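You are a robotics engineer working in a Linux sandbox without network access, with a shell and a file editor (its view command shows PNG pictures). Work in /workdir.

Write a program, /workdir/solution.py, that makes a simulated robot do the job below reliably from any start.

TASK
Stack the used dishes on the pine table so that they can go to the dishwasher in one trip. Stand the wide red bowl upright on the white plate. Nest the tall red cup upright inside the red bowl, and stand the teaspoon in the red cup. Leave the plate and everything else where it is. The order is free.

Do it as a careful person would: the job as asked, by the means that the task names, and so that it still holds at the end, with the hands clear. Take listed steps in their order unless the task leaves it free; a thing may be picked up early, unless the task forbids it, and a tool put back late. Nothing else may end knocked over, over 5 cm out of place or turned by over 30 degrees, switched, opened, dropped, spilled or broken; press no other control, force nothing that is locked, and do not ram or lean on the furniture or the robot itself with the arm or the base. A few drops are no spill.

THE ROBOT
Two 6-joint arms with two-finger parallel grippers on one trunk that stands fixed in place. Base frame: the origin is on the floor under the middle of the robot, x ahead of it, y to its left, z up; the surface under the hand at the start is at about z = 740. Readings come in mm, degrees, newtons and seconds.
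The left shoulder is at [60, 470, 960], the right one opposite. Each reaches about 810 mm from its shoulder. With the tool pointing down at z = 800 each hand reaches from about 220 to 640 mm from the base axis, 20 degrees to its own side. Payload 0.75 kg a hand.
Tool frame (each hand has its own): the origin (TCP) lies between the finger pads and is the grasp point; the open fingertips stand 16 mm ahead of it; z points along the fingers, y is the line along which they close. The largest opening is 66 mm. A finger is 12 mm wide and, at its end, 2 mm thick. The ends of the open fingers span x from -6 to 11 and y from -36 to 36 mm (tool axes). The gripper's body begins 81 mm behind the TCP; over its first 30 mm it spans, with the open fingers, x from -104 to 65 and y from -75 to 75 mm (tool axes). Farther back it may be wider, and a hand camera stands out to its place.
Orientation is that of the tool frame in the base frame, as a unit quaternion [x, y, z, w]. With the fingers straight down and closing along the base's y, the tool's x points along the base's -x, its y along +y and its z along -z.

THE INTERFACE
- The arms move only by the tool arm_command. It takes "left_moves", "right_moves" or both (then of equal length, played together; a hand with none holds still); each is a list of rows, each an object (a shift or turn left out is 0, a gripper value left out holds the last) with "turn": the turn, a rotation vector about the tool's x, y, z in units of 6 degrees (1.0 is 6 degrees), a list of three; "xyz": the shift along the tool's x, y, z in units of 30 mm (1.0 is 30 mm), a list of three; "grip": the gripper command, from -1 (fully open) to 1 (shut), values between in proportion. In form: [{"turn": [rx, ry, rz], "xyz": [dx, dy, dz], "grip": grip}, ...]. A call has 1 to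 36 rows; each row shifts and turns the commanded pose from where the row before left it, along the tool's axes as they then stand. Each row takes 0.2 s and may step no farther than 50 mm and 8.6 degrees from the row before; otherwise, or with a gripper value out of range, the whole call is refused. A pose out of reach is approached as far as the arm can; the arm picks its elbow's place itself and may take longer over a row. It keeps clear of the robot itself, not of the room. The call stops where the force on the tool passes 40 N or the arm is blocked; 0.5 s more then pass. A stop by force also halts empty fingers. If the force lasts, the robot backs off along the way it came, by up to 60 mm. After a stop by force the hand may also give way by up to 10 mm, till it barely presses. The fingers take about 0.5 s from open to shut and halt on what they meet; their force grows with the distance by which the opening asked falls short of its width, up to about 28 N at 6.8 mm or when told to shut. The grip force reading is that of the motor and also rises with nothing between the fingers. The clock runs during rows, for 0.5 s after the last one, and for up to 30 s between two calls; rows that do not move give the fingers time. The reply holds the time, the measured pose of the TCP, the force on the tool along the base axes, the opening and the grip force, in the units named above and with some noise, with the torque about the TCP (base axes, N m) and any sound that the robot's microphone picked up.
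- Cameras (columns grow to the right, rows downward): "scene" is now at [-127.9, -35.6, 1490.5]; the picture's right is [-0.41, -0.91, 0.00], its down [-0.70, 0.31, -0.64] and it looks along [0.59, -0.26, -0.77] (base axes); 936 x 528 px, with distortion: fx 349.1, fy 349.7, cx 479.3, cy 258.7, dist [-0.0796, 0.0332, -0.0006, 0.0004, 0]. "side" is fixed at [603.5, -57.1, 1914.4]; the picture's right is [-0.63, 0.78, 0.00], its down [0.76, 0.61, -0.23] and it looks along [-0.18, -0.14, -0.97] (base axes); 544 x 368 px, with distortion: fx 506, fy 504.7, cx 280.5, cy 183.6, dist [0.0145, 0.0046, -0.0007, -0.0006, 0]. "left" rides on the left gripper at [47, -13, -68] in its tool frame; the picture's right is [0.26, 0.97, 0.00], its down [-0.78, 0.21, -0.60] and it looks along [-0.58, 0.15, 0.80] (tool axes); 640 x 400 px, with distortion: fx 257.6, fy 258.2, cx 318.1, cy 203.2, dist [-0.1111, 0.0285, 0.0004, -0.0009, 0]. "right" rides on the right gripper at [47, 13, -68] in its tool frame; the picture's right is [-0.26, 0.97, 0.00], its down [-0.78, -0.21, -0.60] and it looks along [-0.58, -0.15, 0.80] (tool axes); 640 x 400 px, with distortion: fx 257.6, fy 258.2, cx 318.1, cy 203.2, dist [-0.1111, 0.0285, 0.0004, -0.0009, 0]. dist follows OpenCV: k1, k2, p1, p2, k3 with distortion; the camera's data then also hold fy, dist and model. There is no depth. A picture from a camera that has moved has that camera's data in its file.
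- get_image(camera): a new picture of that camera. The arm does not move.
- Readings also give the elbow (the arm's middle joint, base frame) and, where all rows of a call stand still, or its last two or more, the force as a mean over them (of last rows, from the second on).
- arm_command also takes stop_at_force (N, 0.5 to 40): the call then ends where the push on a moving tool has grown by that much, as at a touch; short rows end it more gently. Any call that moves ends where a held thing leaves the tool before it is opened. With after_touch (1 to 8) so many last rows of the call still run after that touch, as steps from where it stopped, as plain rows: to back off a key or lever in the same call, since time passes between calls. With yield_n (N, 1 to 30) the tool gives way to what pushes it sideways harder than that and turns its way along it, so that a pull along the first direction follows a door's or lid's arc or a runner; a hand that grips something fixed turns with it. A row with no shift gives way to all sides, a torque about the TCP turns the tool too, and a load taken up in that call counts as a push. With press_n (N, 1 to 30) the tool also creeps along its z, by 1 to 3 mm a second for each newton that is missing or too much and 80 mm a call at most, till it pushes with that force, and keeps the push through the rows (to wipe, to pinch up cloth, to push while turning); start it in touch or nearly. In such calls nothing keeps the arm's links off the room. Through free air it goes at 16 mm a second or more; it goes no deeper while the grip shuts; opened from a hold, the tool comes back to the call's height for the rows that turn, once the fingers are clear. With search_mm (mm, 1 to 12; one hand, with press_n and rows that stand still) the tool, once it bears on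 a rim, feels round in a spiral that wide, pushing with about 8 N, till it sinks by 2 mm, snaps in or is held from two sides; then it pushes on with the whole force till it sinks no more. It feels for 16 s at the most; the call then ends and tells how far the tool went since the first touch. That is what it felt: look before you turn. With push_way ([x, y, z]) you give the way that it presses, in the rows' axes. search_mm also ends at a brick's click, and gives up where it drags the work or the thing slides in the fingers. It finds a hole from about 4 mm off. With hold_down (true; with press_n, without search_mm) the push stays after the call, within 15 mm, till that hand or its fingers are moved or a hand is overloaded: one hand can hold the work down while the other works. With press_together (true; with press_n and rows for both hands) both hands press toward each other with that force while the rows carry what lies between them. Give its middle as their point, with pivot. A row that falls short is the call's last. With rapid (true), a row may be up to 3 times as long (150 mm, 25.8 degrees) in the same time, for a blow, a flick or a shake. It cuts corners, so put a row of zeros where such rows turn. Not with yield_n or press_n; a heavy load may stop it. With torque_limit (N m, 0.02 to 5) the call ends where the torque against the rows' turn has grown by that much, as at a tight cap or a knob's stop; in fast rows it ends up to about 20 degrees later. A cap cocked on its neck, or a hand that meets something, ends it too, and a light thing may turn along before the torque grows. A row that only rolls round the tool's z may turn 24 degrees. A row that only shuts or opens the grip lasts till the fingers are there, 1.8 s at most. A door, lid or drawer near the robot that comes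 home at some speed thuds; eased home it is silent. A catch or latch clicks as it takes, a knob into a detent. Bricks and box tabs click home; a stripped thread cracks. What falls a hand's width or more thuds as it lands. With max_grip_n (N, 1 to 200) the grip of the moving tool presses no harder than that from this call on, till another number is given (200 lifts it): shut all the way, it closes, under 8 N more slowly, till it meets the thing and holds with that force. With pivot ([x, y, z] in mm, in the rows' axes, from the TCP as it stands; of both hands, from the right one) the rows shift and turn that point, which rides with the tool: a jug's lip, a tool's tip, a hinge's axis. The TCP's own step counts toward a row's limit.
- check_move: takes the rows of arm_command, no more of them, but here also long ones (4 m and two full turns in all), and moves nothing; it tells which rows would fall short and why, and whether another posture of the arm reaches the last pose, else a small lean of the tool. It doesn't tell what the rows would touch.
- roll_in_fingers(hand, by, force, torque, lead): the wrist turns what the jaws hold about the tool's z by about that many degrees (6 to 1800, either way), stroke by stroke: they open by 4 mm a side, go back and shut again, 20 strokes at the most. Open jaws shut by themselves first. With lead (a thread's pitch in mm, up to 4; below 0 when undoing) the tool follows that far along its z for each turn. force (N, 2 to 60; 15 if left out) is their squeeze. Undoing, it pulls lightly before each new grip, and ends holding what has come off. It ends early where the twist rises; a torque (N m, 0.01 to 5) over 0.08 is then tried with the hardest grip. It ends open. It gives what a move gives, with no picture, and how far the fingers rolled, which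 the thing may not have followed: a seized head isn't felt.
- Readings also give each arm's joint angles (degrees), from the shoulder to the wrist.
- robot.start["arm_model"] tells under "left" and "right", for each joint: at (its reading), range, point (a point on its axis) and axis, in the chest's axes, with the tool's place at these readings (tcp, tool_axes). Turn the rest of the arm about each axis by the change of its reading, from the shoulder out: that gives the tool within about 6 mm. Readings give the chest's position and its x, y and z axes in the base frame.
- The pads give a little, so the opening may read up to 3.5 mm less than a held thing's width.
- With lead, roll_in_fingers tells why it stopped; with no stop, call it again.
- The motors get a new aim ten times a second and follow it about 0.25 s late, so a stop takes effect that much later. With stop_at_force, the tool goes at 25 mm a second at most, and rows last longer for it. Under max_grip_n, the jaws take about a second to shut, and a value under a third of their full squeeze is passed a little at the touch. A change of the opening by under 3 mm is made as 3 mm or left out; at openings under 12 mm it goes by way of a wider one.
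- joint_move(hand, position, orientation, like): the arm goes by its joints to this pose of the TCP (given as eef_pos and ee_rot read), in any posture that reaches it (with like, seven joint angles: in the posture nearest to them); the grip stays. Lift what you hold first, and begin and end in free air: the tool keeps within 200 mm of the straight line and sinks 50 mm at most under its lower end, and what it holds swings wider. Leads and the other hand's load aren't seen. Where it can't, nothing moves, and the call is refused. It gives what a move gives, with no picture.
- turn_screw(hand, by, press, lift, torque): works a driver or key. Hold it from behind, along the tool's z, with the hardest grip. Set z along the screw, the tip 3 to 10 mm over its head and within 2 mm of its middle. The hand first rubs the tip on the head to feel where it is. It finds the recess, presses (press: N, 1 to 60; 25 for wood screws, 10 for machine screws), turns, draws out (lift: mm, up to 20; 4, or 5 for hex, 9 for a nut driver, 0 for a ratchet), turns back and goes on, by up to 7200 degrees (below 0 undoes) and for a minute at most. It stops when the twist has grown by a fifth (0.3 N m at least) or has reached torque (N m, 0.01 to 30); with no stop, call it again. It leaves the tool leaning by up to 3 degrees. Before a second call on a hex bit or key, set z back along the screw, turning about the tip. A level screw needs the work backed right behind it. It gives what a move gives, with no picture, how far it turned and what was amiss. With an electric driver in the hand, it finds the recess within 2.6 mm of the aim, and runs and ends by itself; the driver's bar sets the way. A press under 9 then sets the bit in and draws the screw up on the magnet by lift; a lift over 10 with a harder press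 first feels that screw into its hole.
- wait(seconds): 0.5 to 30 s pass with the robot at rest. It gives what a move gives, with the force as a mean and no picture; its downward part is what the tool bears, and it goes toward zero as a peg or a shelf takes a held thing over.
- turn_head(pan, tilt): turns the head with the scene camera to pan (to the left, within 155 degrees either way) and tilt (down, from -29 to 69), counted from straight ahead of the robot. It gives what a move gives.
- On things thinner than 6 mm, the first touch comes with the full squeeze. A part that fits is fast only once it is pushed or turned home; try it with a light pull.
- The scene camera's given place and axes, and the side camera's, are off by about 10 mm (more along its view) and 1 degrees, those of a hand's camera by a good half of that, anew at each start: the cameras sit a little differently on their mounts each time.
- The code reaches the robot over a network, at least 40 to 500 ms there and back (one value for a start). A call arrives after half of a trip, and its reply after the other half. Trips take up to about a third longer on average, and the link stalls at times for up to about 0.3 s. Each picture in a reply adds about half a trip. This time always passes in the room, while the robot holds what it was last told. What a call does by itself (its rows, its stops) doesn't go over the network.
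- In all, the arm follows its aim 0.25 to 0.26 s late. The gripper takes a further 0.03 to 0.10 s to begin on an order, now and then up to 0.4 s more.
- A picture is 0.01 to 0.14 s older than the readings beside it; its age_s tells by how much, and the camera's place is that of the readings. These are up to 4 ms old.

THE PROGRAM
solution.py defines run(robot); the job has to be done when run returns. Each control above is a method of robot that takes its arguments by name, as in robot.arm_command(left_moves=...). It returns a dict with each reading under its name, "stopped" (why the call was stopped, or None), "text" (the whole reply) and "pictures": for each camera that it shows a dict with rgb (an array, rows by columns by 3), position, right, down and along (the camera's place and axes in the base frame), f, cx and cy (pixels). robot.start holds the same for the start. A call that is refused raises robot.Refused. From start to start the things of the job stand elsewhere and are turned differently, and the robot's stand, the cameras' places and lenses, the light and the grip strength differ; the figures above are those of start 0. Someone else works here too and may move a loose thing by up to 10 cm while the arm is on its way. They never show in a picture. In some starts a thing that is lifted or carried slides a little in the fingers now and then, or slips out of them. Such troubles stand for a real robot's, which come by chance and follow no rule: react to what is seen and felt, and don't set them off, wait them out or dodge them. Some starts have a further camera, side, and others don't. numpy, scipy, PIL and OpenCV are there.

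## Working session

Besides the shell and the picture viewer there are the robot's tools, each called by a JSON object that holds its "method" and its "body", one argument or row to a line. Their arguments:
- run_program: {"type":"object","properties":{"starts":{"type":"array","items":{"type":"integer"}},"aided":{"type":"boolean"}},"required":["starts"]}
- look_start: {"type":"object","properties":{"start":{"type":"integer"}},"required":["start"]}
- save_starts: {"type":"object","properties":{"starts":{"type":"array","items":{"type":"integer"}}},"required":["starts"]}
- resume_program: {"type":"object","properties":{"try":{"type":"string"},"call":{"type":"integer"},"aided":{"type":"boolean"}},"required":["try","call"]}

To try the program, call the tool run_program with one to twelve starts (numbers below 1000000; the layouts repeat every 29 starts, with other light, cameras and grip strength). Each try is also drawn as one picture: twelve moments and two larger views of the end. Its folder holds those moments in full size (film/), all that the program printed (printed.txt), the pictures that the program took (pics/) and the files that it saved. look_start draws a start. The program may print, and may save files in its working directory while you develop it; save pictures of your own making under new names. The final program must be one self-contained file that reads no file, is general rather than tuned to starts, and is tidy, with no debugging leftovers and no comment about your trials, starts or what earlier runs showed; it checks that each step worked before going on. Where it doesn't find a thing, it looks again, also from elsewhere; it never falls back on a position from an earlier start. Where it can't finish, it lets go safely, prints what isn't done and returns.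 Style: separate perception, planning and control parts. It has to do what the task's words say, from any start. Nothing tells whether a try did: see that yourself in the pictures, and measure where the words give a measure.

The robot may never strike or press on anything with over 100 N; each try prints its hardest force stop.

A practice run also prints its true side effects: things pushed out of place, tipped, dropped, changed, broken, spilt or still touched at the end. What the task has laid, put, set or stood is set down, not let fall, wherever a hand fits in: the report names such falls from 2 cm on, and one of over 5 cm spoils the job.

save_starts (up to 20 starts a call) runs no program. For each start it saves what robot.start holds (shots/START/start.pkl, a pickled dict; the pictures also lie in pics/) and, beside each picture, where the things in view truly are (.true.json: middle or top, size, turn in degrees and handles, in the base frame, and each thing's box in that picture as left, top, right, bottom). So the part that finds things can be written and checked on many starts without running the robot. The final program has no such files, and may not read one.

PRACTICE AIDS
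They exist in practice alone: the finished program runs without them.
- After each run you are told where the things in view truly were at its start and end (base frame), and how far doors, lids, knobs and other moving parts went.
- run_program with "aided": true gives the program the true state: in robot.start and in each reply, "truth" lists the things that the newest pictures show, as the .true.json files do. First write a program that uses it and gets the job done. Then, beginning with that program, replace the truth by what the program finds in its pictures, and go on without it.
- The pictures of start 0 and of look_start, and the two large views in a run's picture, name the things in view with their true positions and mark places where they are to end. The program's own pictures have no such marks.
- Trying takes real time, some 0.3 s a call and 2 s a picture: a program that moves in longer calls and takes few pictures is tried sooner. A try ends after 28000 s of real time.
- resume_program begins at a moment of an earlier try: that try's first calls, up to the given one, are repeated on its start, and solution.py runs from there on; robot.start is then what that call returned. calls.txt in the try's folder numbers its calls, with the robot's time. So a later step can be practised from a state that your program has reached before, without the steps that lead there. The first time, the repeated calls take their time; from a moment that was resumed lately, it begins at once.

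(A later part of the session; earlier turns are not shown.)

```bash
cd /workdir && cat > lst.py <<'E'
import json,pickle,glob,sys,os
for i in sorted(int(x) for x in os.listdir('shots')):
    s=pickle.load(open(f'shots/{i}/start.pkl','rb'))
    th={}
    for f in glob.glob(f'shots/{i}/pics/*.true.json'):
        for t in json.load(open(f))['things']: th[t['name']]=t
    print(i,list(s['pictures']),s['head pan, tilt'],s['chest position'],s['left_eef_pos'],s['right_eef_pos'], s['pictures']['scene']['position'], s['arm_model']['left']['point'][1])
    for n,t in th.items(): print('    ',n,t.get('centre'),t.get('size'),t.get('yaw'),t.get('foot_top_z'),t.get('handles',''))
E
python3 lst.py
```

```text
0 ['scene', 'right', 'left', 'side'] [-24.2, 50.0] [-0.0, -0.0, 959.9] [396.0, 470.5, 1069.4] [421.0, -399.8, 1073.3] [-127.9  -35.6 1490.5] [60.0, 470.0, 0.0]
     red bowl [544.0, -100.0, 785.0] [128.0, 125.0, 89.0] -105.0 [740.0, 829.0] 
     side plate [333.0, -312.0, 750.0] [200.0, 197.0, 20.0] -75.0 [740.0, 760.0] 
     red cup [590.0, -322.0, 813.0] [72.0, 71.0, 146.0] -136.0 [740.0, 886.0] 
     teaspoon [269.0, -46.0, 747.0] [140.0, 29.0, 14.0] -169.0 [740.0, 754.0] [[288.0, -42.0, 747.0]]
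     sponge [655.0, 310.0, 756.0] None None None 
1 ['scene', 'right', 'left', 'side'] [9.8, 54.9] [0.1, -0.0, 959.9] [389.5, 311.9, 1072.6] [283.8, -60.3, 1071.1] [-127.3   13.8 1483.4] [60.0, 470.0, 0.0]
     red bowl [632.0, 217.0, 785.0] [128.0, 125.0, 89.0] -43.0 [740.0, 829.0] 
     side plate [328.0, 75.0, 750.0] [200.0, 197.0, 20.0] 107.0 [740.0, 760.0] 
     red cup [478.0, -157.0, 813.0] [72.0, 71.0, 146.0] -155.0 [740.0, 886.0] 
     teaspoon [297.0, 295.0, 747.0] [140.0, 29.0, 14.0] 36.0 [740.0, 754.0] [[282.0, 283.0, 747.0]]
2 ['scene', 'right', 'left', 'side'] [-26.3, 55.3] [-0.1, 0.0, 960.1] [282.7, 67.1, 1071.7] [270.6, -228.6, 1142.7] [-135.   -35.6 1482.8] [60.0, 470.0, 0.0]
     red bowl [587.0, -100.0, 785.0] [128.0, 125.0, 89.0] -85.0 [740.0, 829.0] 
     side plate [320.0, -115.0, 750.0] [200.0, 197.0, 20.0] 180.0 [740.0, 760.0] 
     red cup [499.0, -239.0, 813.0] [72.0, 71.0, 146.0] 36.0 [740.0, 886.0] 
     teaspoon [277.0, 72.0, 747.0] [140.0, 29.0, 14.0] 88.0 [740.0, 754.0] [[276.0, 53.0, 747.0]]
3 ['scene', 'right', 'left', 'side'] [-18.7, 52.2] [0.1, -0.2, 960.0] [332.9, 711.3, 1059.2] [264.0, -119.4, 1072.8] [-127.3  -26.9 1487.3] [60.0, 470.0, 0.0]
     red bowl [587.0, 52.0, 785.0] [128.0, 125.0, 89.0] 122.0 [740.0, 829.0] 
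     side plate [287.0, 4.0, 750.0] [200.0, 197.0, 20.0] -162.0 [740.0, 760.0] 
     red cup [497.0, -200.0, 813.0] [72.0, 71.0, 146.0] 109.0 [740.0, 886.0] 
     teaspoon [319.0, 227.0, 747.0] [140.0, 29.0, 14.0] -10.0 [740.0, 754.0] [[300.0, 230.0, 747.0]]
4 ['scene', 'right', 'left', 'side'] [5.2, 49.4] [-0.3, -0.1, 959.8] [275.4, 91.9, 1072.0] [304.7, -181.7, 1073.4] [-120.     7.9 1491.4] [60.0, 470.0, 0.0]
     red bowl [489.0, 107.0, 785.0] [128.0, 125.0, 89.0] 139.0 [740.0, 829.0] 
     side plate [331.0, -159.0, 750.0] [200.0, 197.0, 20.0] 99.0 [740.0, 760.0] 
     red cup [629.0, -206.0, 813.0] [72.0, 71.0, 146.0] 81.0 [740.0, 886.0] 
     teaspoon [325.0, 164.0, 747.0] [140.0, 29.0, 14.0] 133.0 [740.0, 754.0] [[338.0, 150.0, 747.0]]
5 ['scene', 'right', 'left', 'side'] [4.3, 60.3] [-0.1, 0.0, 960.0] [283.8, 61.0, 1070.9] [365.4, -269.8, 1073.0] [-133.4    5.6 1476.1] [60.0, 470.0, 0.0]
     red bowl [531.0, -80.0, 785.0] [128.0, 125.0, 89.0] 25.0 [740.0, 829.0] 
     side plate [317.0, -145.0, 750.0] [200.0, 197.0, 20.0] -86.0 [740.0, 760.0] 
     red cup [481.0, -330.0, 813.0] [72.0, 71.0, 146.0] -36.0 [740.0, 886.0] 
     teaspoon [484.0, 187.0, 747.0] [140.0, 29.0, 14.0] 12.0 [740.0, 754.0] [[465.0, 183.0, 747.0]]
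6 ['scene', 'right', 'left', 'side'] [6.2, 53.0] [-0.0, 0.0, 960.1] [279.4, 79.7, 1071.9] [259.6, -129.5, 1105.8] [-124.2    9.  1486.2] [60.0, 470.0, 0.0]
     red bowl [540.0, 51.0, 785.0] [128.0, 125.0, 89.0] -143.0 [740.0, 829.0] 
     side plate [288.0, -202.0, 750.0] [200.0, 197.0, 20.0] 105.0 [740.0, 760.0] 
     red cup [485.0, -192.0, 813.0] [72.0, 71.0, 146.0] -59.0 [740.0, 886.0] 
     teaspoon [276.0, 181.0, 747.0] [140.0, 29.0, 14.0] -159.0 [740.0, 754.0] [[294.0, 188.0, 747.0]]
7 ['scene', 'right', 'left', 'side'] [-13.2, 49.2] [-0.1, -0.0, 960.0] [379.5, 646.3, 1055.9] [273.7, -225.1, 1166.1] [-121.7  -19.9 1491.7] [60.0, 470.0, 0.0]
     red bowl [589.0, -18.0, 785.0] [128.0, 125.0, 89.0] -56.0 [740.0, 829.0] 
     side plate [330.0, -145.0, 750.0] [200.0, 197.0, 20.0] 85.0 [740.0, 760.0] 
     red cup [524.0, -364.0, 813.0] [72.0, 71.0, 146.0] -60.0 [740.0, 886.0] 
     teaspoon [320.0, 210.0, 747.0] [140.0, 29.0, 14.0] -62.0 [740.0, 754.0] [[311.0, 227.0, 747.0]]
8 ['scene', 'right', 'left', 'side'] [-7.6, 45.6] [0.1, 0.0, 960.0] [325.1, 719.9, 1059.0] [258.8, -130.8, 1102.3] [-116.4  -12.1 1497.5] [60.0, 470.0, 0.0]
     red bowl [613.0, 156.0, 785.0] [128.0, 125.0, 89.0] -160.0 [740.0, 829.0] 
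     side plate [361.0, -16.0, 750.0] [200.0, 197.0, 20.0] -95.0 [740.0, 760.0] 
     red cup [592.0, -277.0, 813.0] [72.0, 71.0, 146.0] 63.0 [740.0, 886.0] 
     teaspoon [349.0, 278.0, 747.0] [140.0, 29.0, 14.0] 18.0 [740.0, 754.0] [[331.0, 272.0, 747.0]]
9 ['scene', 'right', 'left', 'side'] [-6.5, 50.9] [-0.1, -0.0, 959.9] [289.9, 17.2, 1070.2] [385.0, -385.3, 1073.6] [-121.8   -9.6 1489.2] [60.0, 470.0, 0.0]
     red bowl [572.0, -128.0, 785.0] [128.0, 125.0, 89.0] 157.0 [740.0, 829.0] 
     side plate [323.0, -171.0, 750.0] [200.0, 197.0, 20.0] -37.0 [740.0, 760.0] 
     red cup [341.0, -381.0, 813.0] [72.0, 71.0, 146.0] -107.0 [740.0, 886.0] 
     teaspoon [310.0, 73.0, 747.0] [140.0, 29.0, 14.0] -143.0 [740.0, 754.0] [[325.0, 85.0, 747.0]]
10 ['scene', 'right', 'left', 'side'] [-19.8, 53.6] [-0.2, -0.1, 960.1] [285.2, 53.9, 1071.6] [363.2, -309.5, 1073.5] [-129.5  -28.  1485.1] [60.0, 470.0, 0.0]
     red bowl [586.0, -80.0, 785.0] [128.0, 125.0, 89.0] -161.0 [740.0, 829.0] 
     side plate [292.0, -60.0, 750.0] [200.0, 197.0, 20.0] 121.0 [740.0, 760.0] 
     red cup [476.0, -337.0, 813.0] [72.0, 71.0, 146.0] -40.0 [740.0, 886.0] 
     teaspoon [376.0, 142.0, 747.0] [140.0, 29.0, 14.0] -9.0 [740.0, 754.0] [[357.0, 145.0, 747.0]]
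11 ['scene', 'right', 'left', 'side'] [-14.7, 52.9] [0.1, -0.1, 960.0] [326.6, 718.9, 1063.4] [316.5, -159.2, 1095.6] [-126.3  -21.1 1486.3] [60.0, 470.0, 0.0]
     red bowl [593.0, 54.0, 785.0] [128.0, 125.0, 89.0] -41.0 [740.0, 829.0] 
     side plate [287.0, 3.0, 750.0] [200.0, 197.0, 20.0] -133.0 [740.0, 760.0] 
     red cup [498.0, -161.0, 813.0] [72.0, 71.0, 146.0] 52.0 [740.0, 886.0] 
     teaspoon [377.0, 226.0, 747.0] [140.0, 29.0, 14.0] -179.0 [740.0, 754.0] [[396.0, 226.0, 747.0]]
12 ['scene', 'right', 'left', 'side'] [-3.9, 43.6] [0.2, -0.1, 960.0] [300.6, 470.1, 1151.4] [288.4, -303.4, 1154.4] [-113.8   -6.3 1500.7] [60.0, 470.0, 0.0]
     red bowl [650.0, -112.0, 785.0] [128.0, 125.0, 89.0] 95.0 [740.0, 829.0] 
     side plate [324.0, -283.0, 750.0] [200.0, 197.0, 20.0] -180.0 [740.0, 760.0] 
     red cup [570.0, -362.0, 813.0] [72.0, 71.0, 146.0] -178.0 [740.0, 886.0] 
     teaspoon [484.0, 59.0, 747.0] [140.0, 29.0, 14.0] 106.0 [740.0, 754.0] [[490.0, 40.0, 747.0]]
13 ['scene', 'right', 'left', 'side'] [0.8, 45.4] [-0.1, -0.0, 960.1] [279.0, 80.5, 1072.0] [280.6, -216.3, 1152.8] [-1.1540e+02  1.3000e+00  1.4977e+03] [60.0, 470.0, 0.0]
     red bowl [663.0, -194.0, 785.0] [128.0, 125.0, 89.0] -97.0 [740.0, 829.0] 
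     side plate [473.0, 6.0, 750.0] [200.0, 197.0, 20.0] 85.0 [740.0, 760.0] 
     red cup [354.0, -186.0, 813.0] [72.0, 71.0, 146.0] -115.0 [740.0, 886.0] 
     teaspoon [588.0, 218.0, 747.0] [140.0, 29.0, 14.0] -54.0 [740.0, 754.0] [[576.0, 234.0, 747.0]]
14 ['scene', 'right', 'left', 'side'] [13.5, 50.5] [0.0, 0.1, 960.1] [308.4, 174.5, 1117.7] [277.4, -85.6, 1072.0] [-123.2   20.2 1489.9] [60.0, 470.0, 0.0]
     red bowl [651.0, 154.0, 785.0] [128.0, 125.0, 89.0] 88.0 [740.0, 829.0] 
     side plate [321.0, 52.0, 750.0] [200.0, 197.0, 20.0] 170.0 [740.0, 760.0] 
     red cup [577.0, -198.0, 813.0] [72.0, 71.0, 146.0] 86.0 [740.0, 886.0] 
     teaspoon [391.0, 343.0, 747.0] [140.0, 29.0, 14.0] -81.0 [740.0, 754.0] [[388.0, 362.0, 747.0]]
15 ['scene', 'right', 'left', 'side'] [-10.8, 50.5] [-0.1, -0.1, 959.9] [389.5, 625.4, 1055.9] [417.4, -420.6, 1094.4] [-122.4  -16.1 1489.8] [60.0, 470.0, 0.0]
     red bowl [620.0, -105.0, 785.0] [128.0, 125.0, 89.0] 158.0 [740.0, 829.0] 
     side plate [335.0, -316.0, 750.0] [200.0, 197.0, 20.0] -176.0 [740.0, 760.0] 
     red cup [652.0, -294.0, 813.0] [72.0, 71.0, 146.0] 133.0 [740.0, 886.0] 
     teaspoon [477.0, 43.0, 747.0] [140.0, 29.0, 14.0] 148.0 [740.0, 754.0] [[494.0, 33.0, 747.0]]
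16 ['scene', 'right', 'left', 'side'] [11.9, 47.1] [-0.1, 0.0, 960.3] [348.3, 232.5, 1072.9] [278.4, -81.1, 1071.1] [-119.1   18.6 1495. ] [60.0, 470.0, 0.0]
     red bowl [566.0, 231.0, 785.0] [128.0, 125.0, 89.0] -179.0 [740.0, 829.0] 
     side plate [390.0, 18.0, 750.0] [200.0, 197.0, 20.0] -92.0 [740.0, 760.0] 
     red cup [587.0, -166.0, 813.0] [72.0, 71.0, 146.0] 78.0 [740.0, 886.0] 
     teaspoon [424.0, 257.0, 747.0] [140.0, 29.0, 14.0] -79.0 [740.0, 754.0] [[420.0, 276.0, 747.0]]
17 ['scene', 'right', 'left', 'side'] [-26.3, 58.8] [-0.1, 0.1, 959.9] [358.7, 678.8, 1055.1] [312.2, -166.9, 1072.8] [-138.9  -33.6 1478.1] [60.0, 470.0, 0.0]
     red bowl [548.0, 65.0, 785.0] [128.0, 125.0, 89.0] -91.0 [740.0, 829.0] 
     side plate [324.0, -196.0, 750.0] [200.0, 197.0, 20.0] -99.0 [740.0, 760.0] 
     red cup [611.0, -190.0, 813.0] [72.0, 71.0, 146.0] 166.0 [740.0, 886.0] 
     teaspoon [312.0, 53.0, 747.0] [140.0, 29.0, 14.0] -135.0 [740.0, 754.0] [[326.0, 67.0, 747.0]]
18 ['scene', 'right', 'left', 'side'] [0.4, 53.6] [-0.2, 0.1, 960.0] [300.8, 469.6, 1156.5] [285.5, -306.6, 1160.6] [-1.2450e+02  5.0000e-01  1.4853e+03] [60.0, 470.0, 0.0]
     red bowl [580.0, -147.0, 785.0] [128.0, 125.0, 89.0] 132.0 [740.0, 829.0] 
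     side plate [321.0, -305.0, 750.0] [200.0, 197.0, 20.0] 94.0 [740.0, 760.0] 
     red cup [501.0, -423.0, 813.0] [72.0, 71.0, 146.0] -155.0 [740.0, 886.0] 
     teaspoon [363.0, 46.0, 747.0] [140.0, 29.0, 14.0] 42.0 [740.0, 754.0] [[349.0, 33.0, 747.0]]
19 ['scene', 'right', 'left', 'side'] [-15.9, 54.6] [-0.2, 0.1, 960.0] [363.2, 672.2, 1058.9] [302.1, -183.9, 1119.7] [-128.8  -22.2 1483.8] [60.0, 470.0, 0.0]
     red bowl [582.0, 22.0, 785.0] [128.0, 125.0, 89.0] -4.0 [740.0, 829.0] 
     side plate [326.0, -108.0, 750.0] [200.0, 197.0, 20.0] -103.0 [740.0, 760.0] 
     red cup [509.0, -256.0, 813.0] [72.0, 71.0, 146.0] 84.0 [740.0, 886.0] 
     teaspoon [305.0, 106.0, 747.0] [140.0, 29.0, 14.0] 33.0 [740.0, 754.0] [[289.0, 95.0, 747.0]]
20 ['scene', 'right', 'left', 'side'] [21.9, 58.5] [0.1, 0.0, 960.2] [313.7, 165.6, 1072.5] [281.0, -71.2, 1071.7] [-136.3   28.5 1478.4] [60.0, 470.0, 0.0]
     red bowl [571.0, 42.0, 785.0] [128.0, 125.0, 89.0] -9.0 [740.0, 829.0] 
     side plate [370.0, 48.0, 750.0] [200.0, 197.0, 20.0] 180.0 [740.0, 760.0] 
     red cup [497.0, -130.0, 813.0] [72.0, 71.0, 146.0] -37.0 [740.0, 886.0] 
     teaspoon [294.0, 286.0, 747.0] [140.0, 29.0, 14.0] 110.0 [740.0, 754.0] [[301.0, 268.0, 747.0]]
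21 ['scene', 'right', 'left', 'side'] [-9.7, 59.6] [0.2, 0.2, 960.1] [317.0, 156.8, 1072.7] [272.6, -98.8, 1103.6] [-133.3  -12.4 1477.1] [60.0, 470.0, 0.0]
     red bowl [511.0, 194.0, 785.0] [128.0, 125.0, 89.0] 97.0 [740.0, 829.0] 
     side plate [308.0, -82.0, 750.0] [200.0, 197.0, 20.0] 92.0 [740.0, 760.0] 
     red cup [530.0, -212.0, 813.0] [72.0, 71.0, 146.0] -180.0 [740.0, 886.0] 
     teaspoon [372.0, 199.0, 747.0] [140.0, 29.0, 14.0] 109.0 [740.0, 754.0] [[378.0, 181.0, 747.0]]
22 ['scene', 'right', 'left', 'side'] [8.3, 46.1] [0.1, -0.1, 960.1] [282.2, 69.8, 1072.4] [285.9, -208.8, 1119.5] [-117.1   13.1 1496.6] [60.0, 470.0, 0.0]
     red bowl [618.0, -104.0, 785.0] [128.0, 125.0, 89.0] -46.0 [740.0, 829.0] 
     side plate [333.0, -64.0, 750.0] [200.0, 197.0, 20.0] -99.0 [740.0, 760.0] 
     red cup [611.0, -294.0, 813.0] [72.0, 71.0, 146.0] -34.0 [740.0, 886.0] 
     teaspoon [337.0, 155.0, 747.0] [140.0, 29.0, 14.0] 123.0 [740.0, 754.0] [[348.0, 139.0, 747.0]]
23 ['scene', 'right', 'left', 'side'] [-10.4, 47.9] [0.2, -0.0, 960.0] [328.0, 716.8, 1063.3] [314.4, -162.4, 1072.7] [-119.4  -16.  1493.8] [60.0, 470.0, 0.0]
     red bowl [682.0, 143.0, 785.0] [128.0, 125.0, 89.0] 12.0 [740.0, 829.0] 
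     side plate [328.0, 15.0, 750.0] [200.0, 197.0, 20.0] -80.0 [740.0, 760.0] 
     red cup [526.0, -266.0, 813.0] [72.0, 71.0, 146.0] 61.0 [740.0, 886.0] 
     teaspoon [385.0, 245.0, 747.0] [140.0, 29.0, 14.0] -103.0 [740.0, 754.0] [[389.0, 264.0, 747.0]]
24 ['scene', 'right', 'left', 'side'] [-19.8, 51.9] [0.0, 0.1, 960.0] [378.9, 645.6, 1056.2] [277.8, -220.8, 1134.5] [-127.4  -28.5 1487.7] [60.0, 470.0, 0.0]
     red bowl [573.0, -15.0, 785.0] [128.0, 125.0, 89.0] -145.0 [740.0, 829.0] 
     side plate [330.0, -209.0, 750.0] [200.0, 197.0, 20.0] 14.0 [740.0, 760.0] 
     red cup [531.0, -254.0, 813.0] [72.0, 71.0, 146.0] -170.0 [740.0, 886.0] 
     teaspoon [349.0, 47.0, 747.0] [140.0, 29.0, 14.0] -88.0 [740.0, 754.0] [[348.0, 66.0, 747.0]]
25 ['scene', 'right', 'left', 'side'] [-23.0, 54.9] [-0.2, 0.1, 959.9] [272.6, 100.2, 1072.4] [268.9, -108.4, 1072.4] [-132.5  -31.5 1483.4] [60.0, 470.0, 0.0]
     red bowl [539.0, 102.0, 785.0] [128.0, 125.0, 89.0] -172.0 [740.0, 829.0] 
     side plate [312.0, -131.0, 750.0] [200.0, 197.0, 20.0] -91.0 [740.0, 760.0] 
     red cup [491.0, -141.0, 813.0] [72.0, 71.0, 146.0] -30.0 [740.0, 886.0] 
     teaspoon [322.0, 79.0, 747.0] [140.0, 29.0, 14.0] 89.0 [740.0, 754.0] [[322.0, 59.0, 747.0]]
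26 ['scene', 'right', 'left', 'side'] [-15.4, 50.3] [0.1, -0.1, 960.0] [287.9, 38.7, 1070.3] [338.9, -246.0, 1073.4] [-123.7  -22.9 1490.2] [60.0, 470.0, 0.0]
     red bowl [694.0, -168.0, 785.0] [128.0, 125.0, 89.0] -7.0 [740.0, 829.0] 
     side plate [429.0, -20.0, 750.0] [200.0, 197.0, 20.0] -145.0 [740.0, 760.0] 
     red cup [558.0, -289.0, 813.0] [72.0, 71.0, 146.0] -6.0 [740.0, 886.0] 
     teaspoon [670.0, 214.0, 747.0] [140.0, 29.0, 14.0] 95.0 [740.0, 754.0] [[672.0, 195.0, 747.0]]
27 ['scene', 'right', 'left', 'side'] [-25.9, 56.5] [-0.1, 0.1, 959.8] [397.0, 469.7, 1136.8] [353.7, -388.1, 1142.4] [-136.1  -34.4 1481.2] [60.0, 470.0, 0.0]
     red bowl [593.0, -115.0, 785.0] [128.0, 125.0, 89.0] -1.0 [740.0, 829.0] 
     side plate [309.0, -184.0, 750.0] [200.0, 197.0, 20.0] -90.0 [740.0, 760.0] 
     red cup [442.0, -392.0, 813.0] [72.0, 71.0, 146.0] 66.0 [740.0, 886.0] 
     teaspoon [353.0, 57.0, 747.0] [140.0, 29.0, 14.0] 59.0 [740.0, 754.0] [[343.0, 40.0, 747.0]]
28 ['scene', 'right', 'left', 'side'] [6.4, 52.5] [0.2, -0.0, 960.1] [278.5, 761.9, 1060.0] [280.9, -71.5, 1070.9] [-123.8    9.3 1486.8] [60.0, 470.0, 0.0]
     red bowl [617.0, 172.0, 785.0] [128.0, 125.0, 89.0] -137.0 [740.0, 829.0] 
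     side plate [312.0, 38.0, 750.0] [200.0, 197.0, 20.0] 88.0 [740.0, 760.0] 
     red cup [541.0, -93.0, 813.0] [72.0, 71.0, 146.0] -37.0 [740.0, 886.0] 
     teaspoon [272.0, 359.0, 747.0] [140.0, 29.0, 14.0] -88.0 [740.0, 754.0] [[271.0, 378.0, 747.0]]
29 ['scene', 'right', 'left', 'side'] [-25.4, 56.6] [0.1, 0.0, 960.1] [396.0, 470.5, 1069.9] [429.7, -381.6, 1073.5] [-135.9  -33.8 1481. ] [60.0, 470.0, 0.0]
     red bowl [544.0, -100.0, 785.0] [128.0, 125.0, 89.0] -105.0 [740.0, 829.0] 
     side plate [333.0, -312.0, 750.0] [200.0, 197.0, 20.0] -75.0 [740.0, 760.0] 
     red cup [590.0, -322.0, 813.0] [72.0, 71.0, 146.0] -136.0 [740.0, 886.0] 
     teaspoon [269.0, -46.0, 747.0] [140.0, 29.0, 14.0] -169.0 [740.0, 754.0] [[288.0, -42.0, 747.0]]
     sponge [655.0, 310.0, 756.0] None None None 
30 ['scene', 'right', 'left', 'side'] [8.9, 55.6] [-0.1, 0.0, 960.0] [280.8, 760.2, 1059.4] [277.2, -85.1, 1071.8] [-127.9   12.4 1482.4] [60.0, 470.0, 0.0]
     red bowl [632.0, 217.0, 785.0] [128.0, 125.0, 89.0] -43.0 [740.0, 829.0] 
     side plate [328.0, 75.0, 750.0] [200.0, 197.0, 20.0] 107.0 [740.0, 760.0] 
     red cup [478.0, -157.0, 813.0] [72.0, 71.0, 146.0] -155.0 [740.0, 886.0] 
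     teaspoon [297.0, 295.0, 747.0] [140.0, 29.0, 14.0] 36.0 [740.0, 754.0] [[282.0, 283.0, 747.0]]
31 ['scene', 'right', 'left', 'side'] [-15.3, 53.5] [0.2, 0.0, 959.9] [285.2, 53.8, 1071.2] [335.6, -249.7, 1073.0] [-127.4  -21.8 1485.4] [60.0, 470.0, 0.0]
     red bowl [587.0, -100.0, 785.0] [128.0, 125.0, 89.0] -85.0 [740.0, 829.0] 
     side plate [320.0, -115.0, 750.0] [200.0, 197.0, 20.0] -180.0 [740.0, 760.0] 
     red cup [499.0, -239.0, 813.0] [72.0, 71.0, 146.0] 36.0 [740.0, 886.0] 
     teaspoon [277.0, 72.0, 747.0] [140.0, 29.0, 14.0] 88.0 [740.0, 754.0] [[276.0, 53.0, 747.0]]
32 ['scene', 'right', 'left', 'side'] [20.5, 57.2] [-0.2, 0.0, 960.0] [268.6, 110.0, 1072.2] [271.2, -103.1, 1072.4] [-134.    27.4 1480.2] [60.0, 470.0, 0.0]
     red bowl [587.0, 52.0, 785.0] [128.0, 125.0, 89.0] 122.0 [740.0, 829.0] 
     side plate [287.0, 4.0, 750.0] [200.0, 197.0, 20.0] -162.0 [740.0, 760.0] 
     red cup [497.0, -200.0, 813.0] [72.0, 71.0, 146.0] 109.0 [740.0, 886.0] 
     teaspoon [319.0, 227.0, 747.0] [140.0, 29.0, 14.0] -10.0 [740.0, 754.0] [[300.0, 230.0, 747.0]]
33 ['scene', 'right', 'left', 'side'] [2.3, 53.2] [0.1, -0.1, 960.0] [277.1, 86.7, 1071.8] [300.3, -188.8, 1137.0] [-124.1    3.3 1485.7] [60.0, 470.0, 0.0]
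     red bowl [489.0, 107.0, 785.0] [128.0, 125.0, 89.0] 139.0 [740.0, 829.0] 
     side plate [331.0, -159.0, 750.0] [200.0, 197.0, 20.0] 99.0 [740.0, 760.0] 
     red cup [629.0, -206.0, 813.0] [72.0, 71.0, 146.0] 81.0 [740.0, 886.0] 
     teaspoon [325.0, 164.0, 747.0] [140.0, 29.0, 14.0] 133.0 [740.0, 754.0] [[338.0, 150.0, 747.0]]
34 ['scene', 'right', 'left', 'side'] [-10.2, 54.2] [0.1, 0.1, 960.1] [290.0, 17.2, 1070.3] [322.2, -268.0, 1127.7] [-126.5  -14.4 1484.4] [60.0, 470.0, 0.0]
     red bowl [531.0, -80.0, 785.0] [128.0, 125.0, 89.0] 25.0 [740.0, 829.0] 
     side plate [317.0, -145.0, 750.0] [200.0, 197.0, 20.0] -86.0 [740.0, 760.0] 
     red cup [481.0, -330.0, 813.0] [72.0, 71.0, 146.0] -36.0 [740.0, 886.0] 
     teaspoon [484.0, 187.0, 747.0] [140.0, 29.0, 14.0] 12.0 [740.0, 754.0] [[465.0, 183.0, 747.0]]
35 ['scene', 'right', 'left', 'side'] [-18.9, 45.7] [0.0, 0.1, 960.0] [278.8, 81.0, 1071.8] [348.5, -232.0, 1072.7] [-120.6  -29.5 1497.2] [60.0, 470.0, 0.0]
     red bowl [540.0, 51.0, 785.0] [128.0, 125.0, 89.0] -143.0 [740.0, 829.0] 
     side plate [288.0, -202.0, 750.0] [200.0, 197.0, 20.0] 105.0 [740.0, 760.0] 
     red cup [485.0, -192.0, 813.0] [72.0, 71.0, 146.0] -59.0 [740.0, 886.0] 
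     teaspoon [276.0, 181.0, 747.0] [140.0, 29.0, 14.0] -159.0 [740.0, 754.0] [[294.0, 188.0, 747.0]]
36 ['scene', 'right', 'left', 'side'] [-19.3, 47.0] [-0.1, 0.0, 959.9] [379.1, 646.5, 1054.8] [290.2, -203.5, 1150.3] [-122.1  -29.7 1495.2] [60.0, 470.0, 0.0]
     red bowl [589.0, -18.0, 785.0] [128.0, 125.0, 89.0] -56.0 [740.0, 829.0] 
     side plate [330.0, -145.0, 750.0] [200.0, 197.0, 20.0] 85.0 [740.0, 760.0] 
     red cup [524.0, -364.0, 813.0] [72.0, 71.0, 146.0] -60.0 [740.0, 886.0] 
     teaspoon [320.0, 210.0, 747.0] [140.0, 29.0, 14.0] -62.0 [740.0, 754.0] [[311.0, 227.0, 747.0]]
37 ['scene', 'right', 'left', 'side'] [9.9, 52.2] [-0.1, 0.0, 960.0] [310.3, 171.5, 1098.8] [276.6, -88.6, 1072.0] [-124.1   14.6 1487.2] [60.0, 470.0, 0.0]
     red bowl [613.0, 156.0, 785.0] [128.0, 125.0, 89.0] -160.0 [740.0, 829.0] 
     side plate [361.0, -16.0, 750.0] [200.0, 197.0, 20.0] -95.0 [740.0, 760.0] 
     red cup [592.0, -277.0, 813.0] [72.0, 71.0, 146.0] 63.0 [740.0, 886.0] 
     teaspoon [349.0, 278.0, 747.0] [140.0, 29.0, 14.0] 18.0 [740.0, 754.0] [[331.0, 272.0, 747.0]]
38 ['scene', 'right', 'left', 'side'] [-24.0, 52.4] [0.0, -0.2, 960.0] [396.7, 469.7, 1097.2] [373.3, -353.3, 1102.1] [-130.3  -34.2 1487. ] [60.0, 470.0, 0.0]
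     red bowl [572.0, -128.0, 785.0] [128.0, 125.0, 89.0] 157.0 [740.0, 829.0] 
     side plate [323.0, -171.0, 750.0] [200.0, 197.0, 20.0] -37.0 [740.0, 760.0] 
     red cup [341.0, -381.0, 813.0] [72.0, 71.0, 146.0] -107.0 [740.0, 886.0] 
     teaspoon [310.0, 73.0, 747.0] [140.0, 29.0, 14.0] -143.0 [740.0, 754.0] [[325.0, 85.0, 747.0]]
39 ['scene', 'right', 'left', 'side'] [-12.2, 49.3] [-0.1, 0.1, 960.2] [282.7, 64.0, 1071.1] [397.4, -341.8, 1072.8] [-121.5  -18.3 1491.6] [60.0, 470.0, 0.0]
     red bowl [586.0, -80.0, 785.0] [128.0, 125.0, 89.0] -161.0 [740.0, 829.0] 
     side plate [292.0, -60.0, 750.0] [200.0, 197.0, 20.0] 121.0 [740.0, 760.0] 
     red cup [476.0, -337.0, 813.0] [72.0, 71.0, 146.0] -40.0 [740.0, 886.0] 
     teaspoon [376.0, 142.0, 747.0] [140.0, 29.0, 14.0] -9.0 [740.0, 754.0] [[357.0, 145.0, 747.0]]
```

```bash
cd /workdir && cat > mont.py <<'E'
import sys,cv2,numpy as np
def mont(files,cols,scale,out,labels=None,crop=None):
    ims=[]
    for k,f in enumerate(files):
        im=cv2.imread(f) if isinstance(f,str) else f
        if crop: im=im[crop[1]:crop[3],crop[0]:crop[2]]
        im=cv2.resize(im,None,fx=scale,fy=scale,interpolation=cv2.INTER_AREA if scale<1 else cv2.INTER_CUBIC)
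        if labels: cv2.putText(im,str(labels[k]),(4,16),0,0.55,(0,255,255),2)
        ims.append(im)
    h=max(i.shape[0] for i in ims); w=max(i.shape[1] for i in ims)
    rows=-(-len(ims)//cols)
    M=np.zeros((rows*h,cols*w,3),np.uint8)
    for k,i in enumerate(ims): M[k//cols*h:k//cols*h+i.shape[0],k%cols*w:k%cols*w+i.shape[1]]=i
    cv2.imwrite(out,M)
E
mkdir -p v; python3 -c "
from mont import *
mont([f'shots/{i}/pics/000_scene.png' for i in range(1,13)],3,0.7,'v/a.png',list(range(1,13)))
mont([f'shots/{i}/pics/000_scene.png' for i in range(13,29)],4,0.53,'v/b.png',list(range(13,29)))
"
```

```text
(no output)
```

View /workdir/v/a.png

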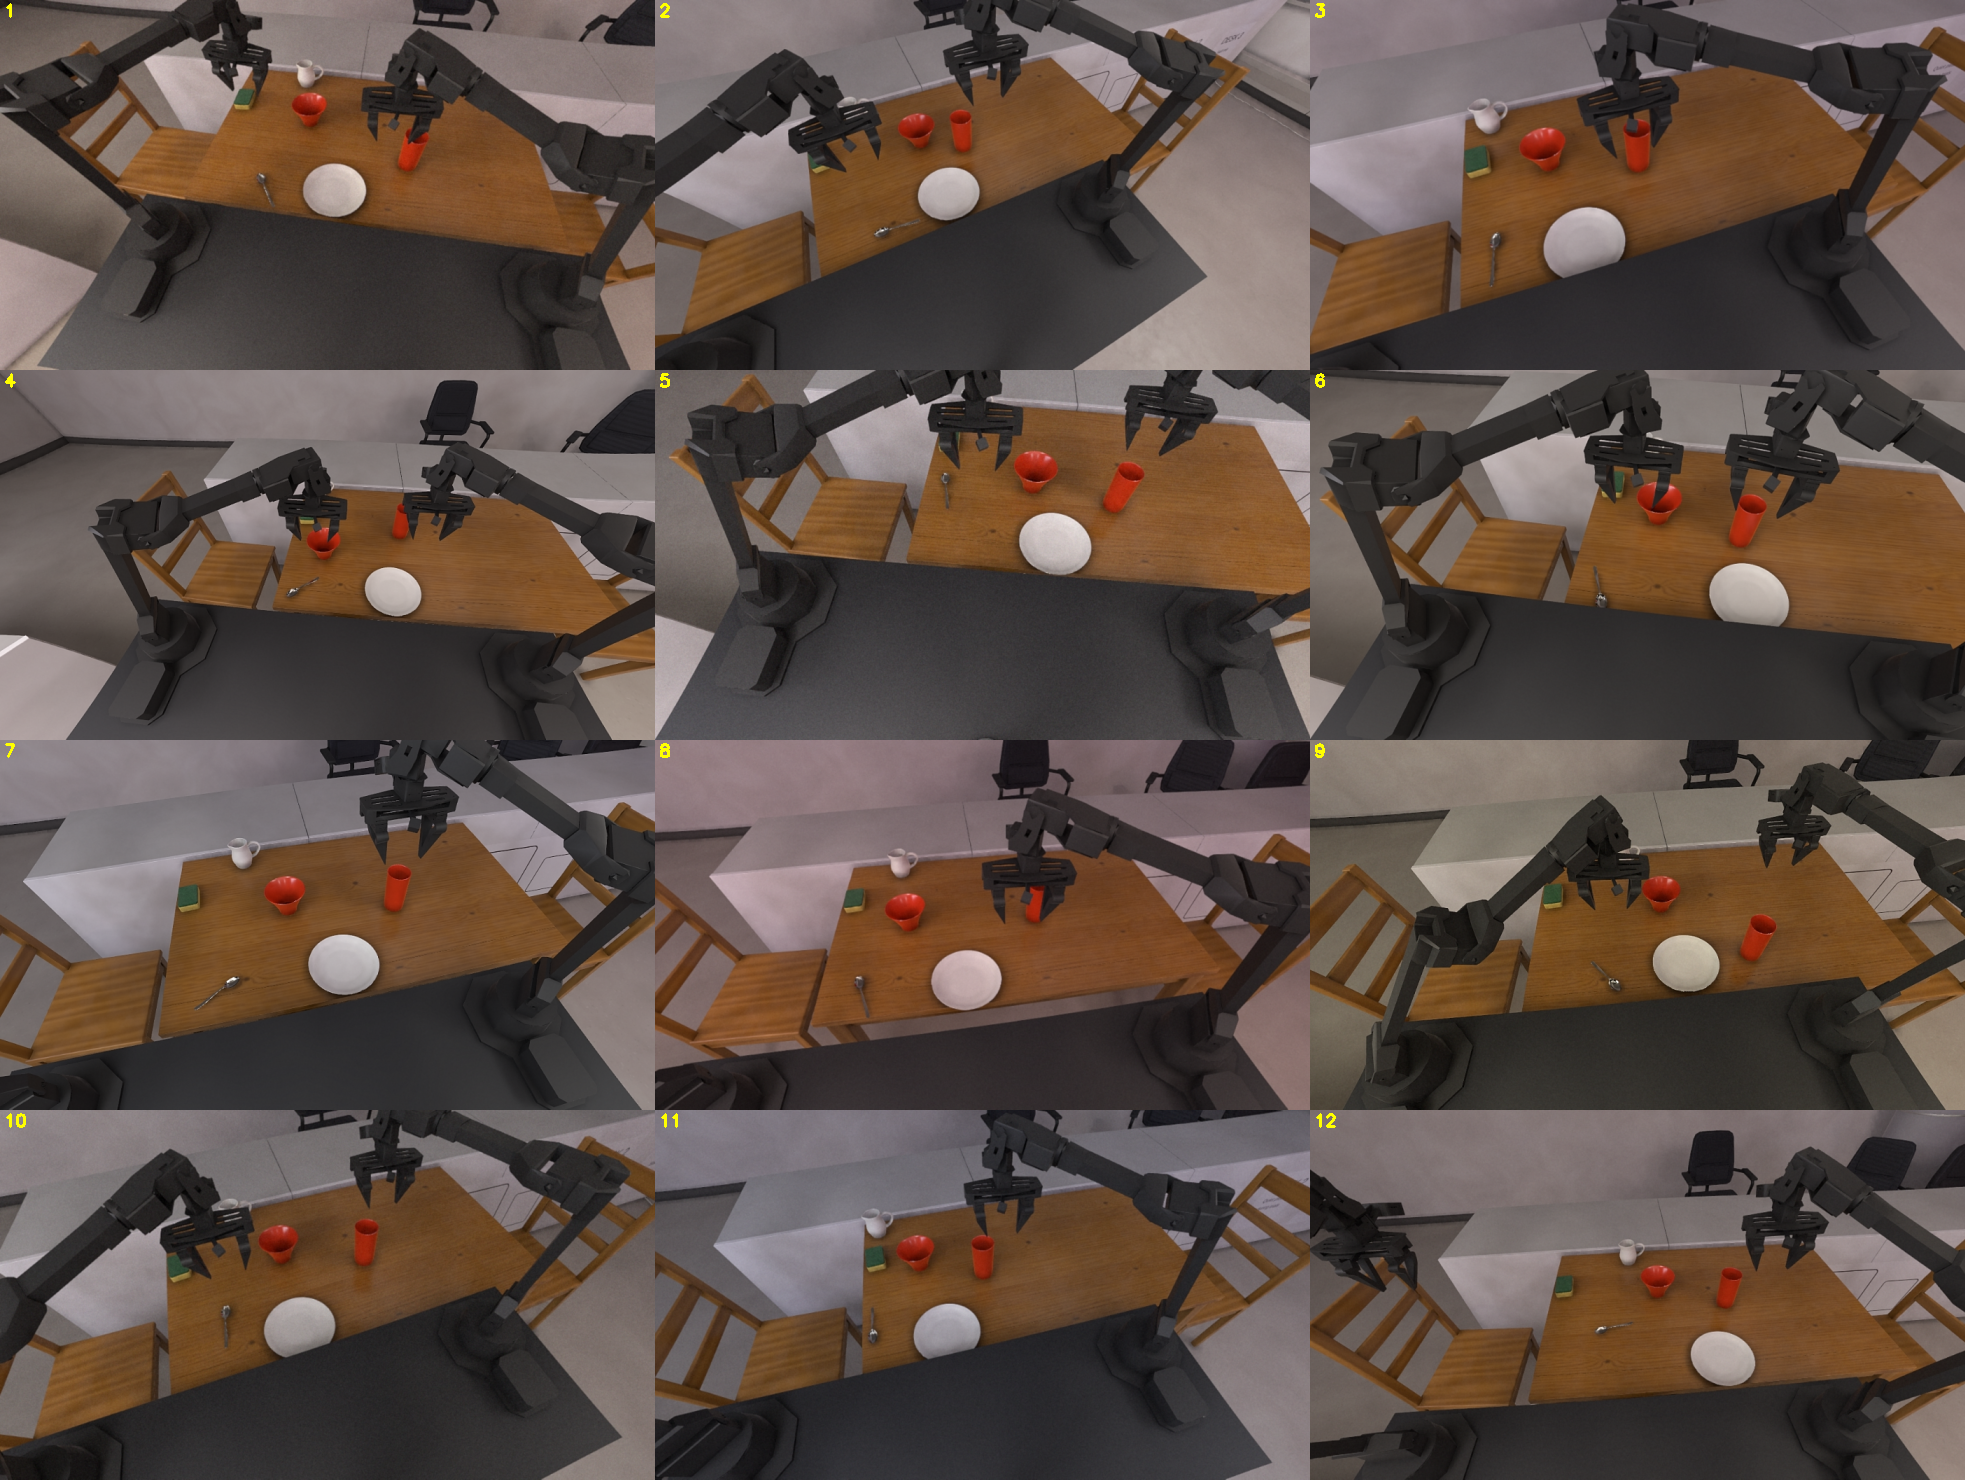

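View /workdir/v/b.png

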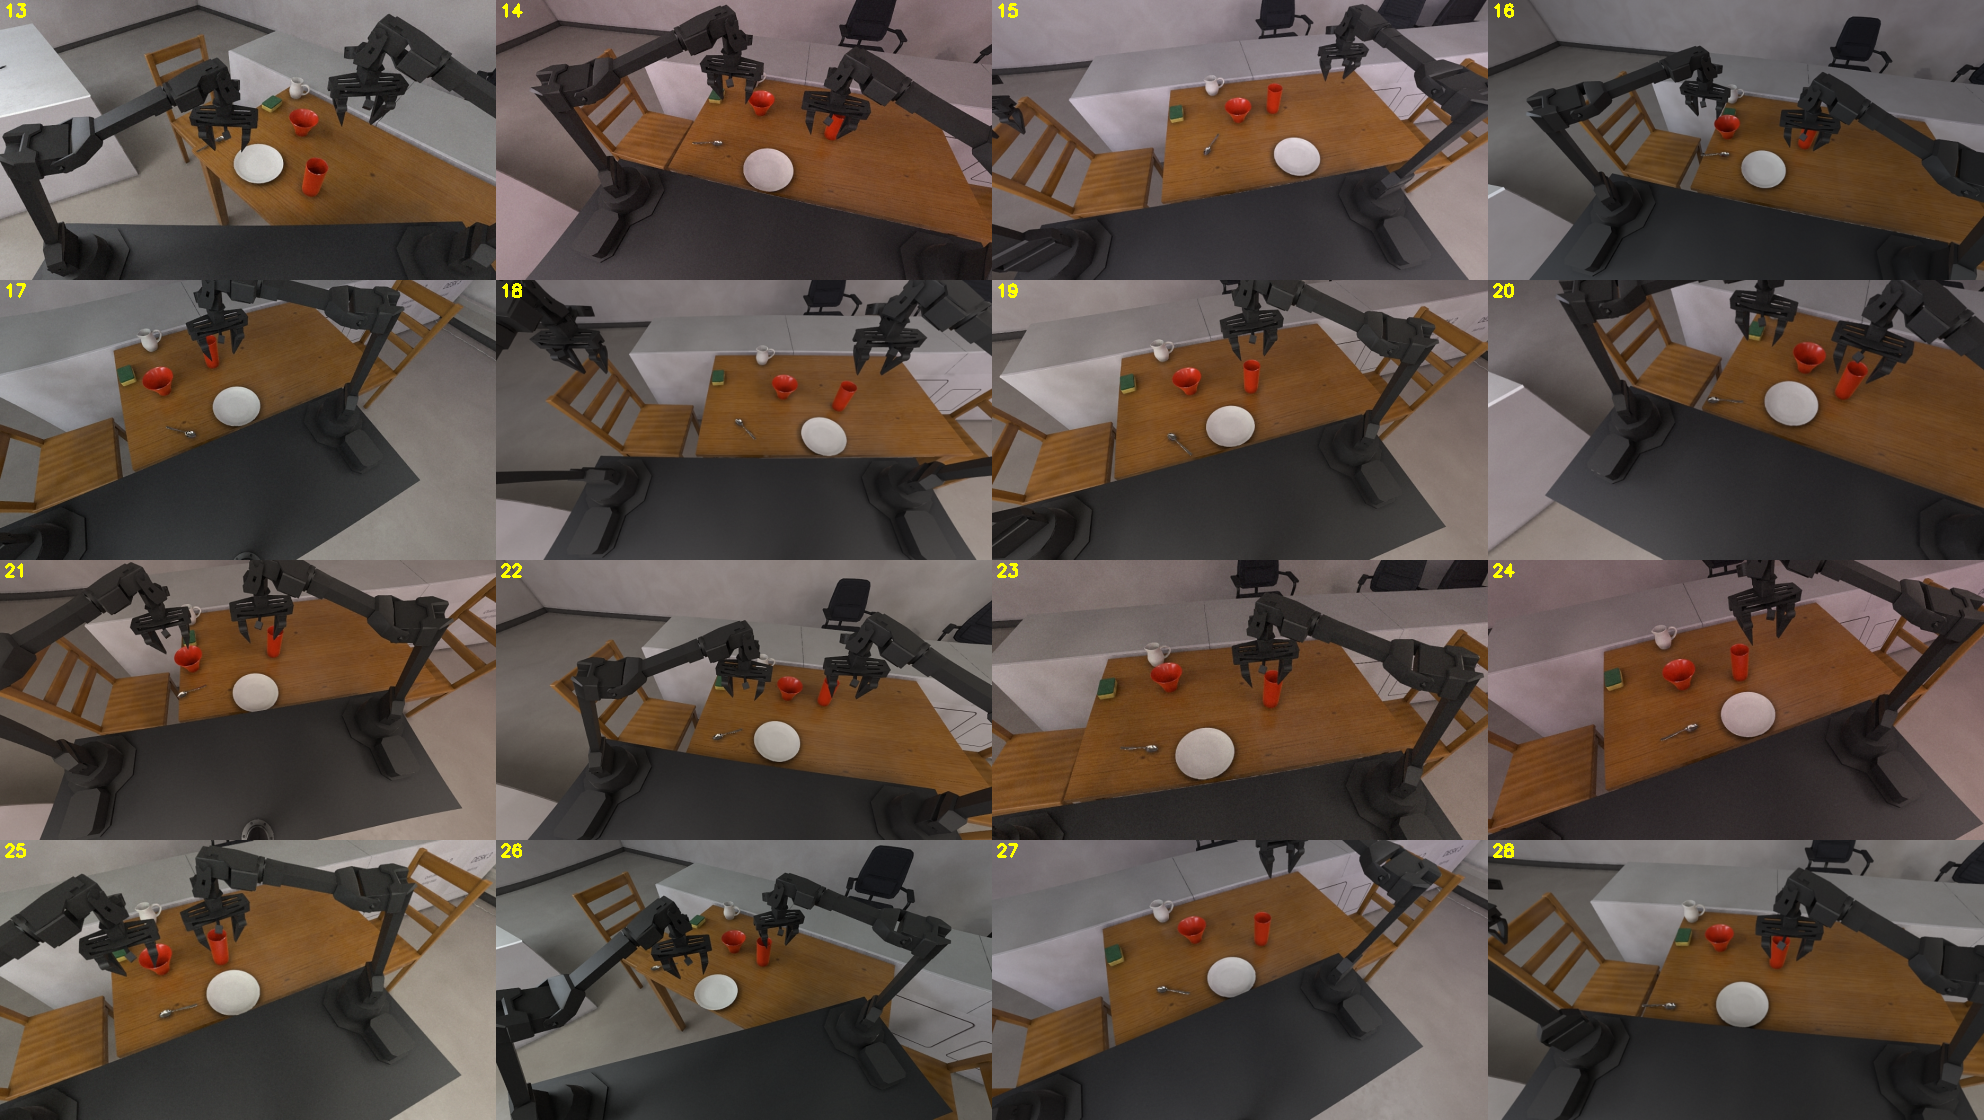

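```bash
cd /workdir && cat > solution.py <<'E'
import numpy as np, os, sys, time, pickle
from scipy.spatial.transform import Rotation as Rot
def show(tag,r,h='right'):
    print(tag, 't',r['t'], r[h+'_eef_pos'], np.round(Rot.from_quat(r[h+'_ee_rot']).as_rotvec(degrees=True),1), 'F',r[h+'_contact_force'],'w',r[h+'_grip_width'],r[h+'_grip_force'],r['stopped'],list(r.get('pictures',{})))
def run(robot):
    print(os.getcwd(), os.listdir('.'), sys.version, [a for a in dir(robot) if not a.startswith('_')])
    s=robot.start
    print(list(s)); print(s.get('truth'))
    show('start',s)
    r=robot.arm_command(right_moves=[{'xyz':[0,0,0]}]); show('zero',r); print(r['text']); print(list(r))
    for k in range(3):
        r=robot.arm_command(right_moves=[{'xyz':[0,0,0]}]); show('zero',r)
    r=robot.arm_command(right_moves=[{'xyz':[-1,0,0]}]*4); show('+120x',r)
    r=robot.wait(seconds=1); show('wait',r)
    for k in range(3):
        r=robot.arm_command(right_moves=[{'xyz':[0,0,0]}]); show('zero',r)
    for k in range(6):
        r=robot.arm_command(right_moves=[{'xyz':[0,2/30,0]}]); show('+2y',r)
    for k in range(6):
        r=robot.arm_command(right_moves=[{'xyz':[0,0,2/30]}]); show('-2z',r)
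    for k in range(6):
        r=robot.arm_command(right_moves=[{'xyz':[0,0,-2/30]}]); show('+2z',r)
    r=robot.check_move(right_moves=[{'xyz':[-10,0,0]}]); print(r)
    r=robot.get_image(camera='right'); print(r['text']); print(list(r))
    r=robot.arm_command(right_moves=[{'grip':1}]); show('shut',r)
    r=robot.get_image(camera='right')
    r=robot.arm_command(right_moves=[{'grip':0}]); show('half',r)
    r=robot.get_image(camera='right')
    r=robot.turn_head(pan=0,tilt=50); print(r['text']); print(list(r['pictures']))
E
```

```text
(no output)
```

{"method": "run_program", "body": {
  "starts": [0],
  "aided": true
}}

```text
start 0: the program ran to its end; ended at 29 s after 34 calls; force stops 0; side effects: none; picture: runs/003_start0/film.png
truly, at the start (base frame, mm): red bowl middle [544.0, -100.0, 785.0], turned -105.0 degrees; side plate middle [333.0, -312.0, 750.0], turned -75.0 degrees; red cup middle [590.0, -322.0, 813.0], turned -136.0 degrees; teaspoon middle [269.0, -46.0, 747.0], turned -169.0 degrees; sponge middle [655.0, 310.0, 756.0]
truly, at the end (base frame, mm): red bowl middle [544.0, -100.0, 785.0], turned -105.0 degrees; side plate middle [333.0, -312.0, 750.0], turned -75.0 degrees; red cup middle [590.0, -322.0, 813.0], turned -136.0 degrees; teaspoon middle [269.0, -46.0, 747.0], turned -169.0 degrees; sponge middle [655.0, 310.0, 756.0]
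, 1062.3] [   0.2 -179.2    0.4] F [-17.1, -2.6, -10.8] w 65.9 0.1 None []
+2z t 22.8 [541.5, -388.0, 1065.7] [   0.2 -179.3    0.2] F [-18.5, -1.8, -11.0] w 65.9 0.0 None []
+2z t 23.8 [541.3, -388.1, 1069.7] [   0.2 -179.7    0.2] F [-21.4, -4.6, -11.7] w 65.9 0.1 None []
+2z t 24.6 [540.7, -388.4, 1073.2] [   0.2 -179.7    0.2] F [-22.6, -3.7, -12.8] w 65.9 0.0 None []
{'stopped': None, 'text': 'right hand would fall short: row 1 (row 1: the arm is stretched; short by 271.0 mm and 0.0 degrees; no clear posture reaches the last pose from here)', 'right hand would fall short': 'row 1 (row 1: the arm is stretched; short by 271.0 mm and 0.0 degrees; no clear posture reaches the last pose from here)', 'truth': [{'name': 'red bowl', 'centre': [544.0, -100.0, 785.0], 'size': [128.0, 125.0, 89.0], 'yaw': -105.0, 'tilt': 0, 'foot_top_z': [740.0, 829.0]}, {'name': 'side plate', 'centre': [333.0, -312.0, 750.0], 'size': [200.0, 197.0, 20.0], 'yaw': -75.0, 'tilt': 0, 'foot_top_z': [740.0, 760.0]}, {'name': 'red cup', 'centre': [590.0, -322.0, 813.0], 'size': [72.0, 71.0, 146.0], 'yaw': -136.0, 'tilt': 0, 'foot_top_z': [740.0, 886.0]}, {'name': 'teaspoon', 'centre': [269.0, -46.0, 747.0], 'size': [140.0, 29.0, 14.0], 'yaw': -169.0, 'tilt': 0, 'foot_top_z': [740.0, 754.0], 'handles': [[288.0, -42.0, 747.0]]}, {'name': 'sponge', 'centre': [655.0, 310.0, 756.0], 'corners': [[612.0, 277.0, 743.0], [702.0, 283.0, 743.0], [698.0, 343.0, 743.0], [608.0, 337.0, 757.0]], 'top_z': 772.0}], 'pictures': {}}
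taken
['stopped', 'text', 'taken', 'truth', 'pictures']
shut t 26.2 [540.9, -388.5, 1073.3] [   0.2 -179.7    0.2] F [-1.1, -0.2, 2.5] w 0.0 21.8 None []
half t 27.4 [540.9, -388.6, 1073.3] [   0.2 -179.7    0.4] F [-16.3, -2.3, -8.2] w 33.0 0.0 None []
t: 29.1
left_eef_pos: [395.9, 470.4, 1069.3]
left_ee_rot: [0.001, 1.0, 0.0, -0.005]
left_contact_force: [0.6, -0.4, -0.1]
left_wrist_torque: [-0.04, 0.05, 0.01]
left_grip_width: 65.9
left_grip_force: 0.1
left_joint angles: [-0.1, -4.1, 0.0, 93.0, 0.0, 91.7, -0.2]
left_elbow: [97.9, 470.1, 1263.0]
right_eef_pos: [541.0, -388.6, 1073.4]
right_ee_rot: [-0.001, 1.0, -0.002, -0.003]
right_contact_force: [-14.2, -2.2, -7.0]
right_wrist_torque: [0.1, -0.14, 0.02]
right_grip_width: 33.0
right_grip_force: 0.0
right_joint angles: [9.7, 29.7, 0.0, 44.4, -0.1, 106.2, 9.5]
right_elbow: [258.0, -436.2, 1190.9]
chest position: [-0.0, -0.0, 959.9]
chest axes: [[1.0, 0.0, 0.0], [0.0, 1.0, 0.0], [0.0, 0.0, 1.0]]
head pan, tilt: [0.0, 50.0]
[]
```

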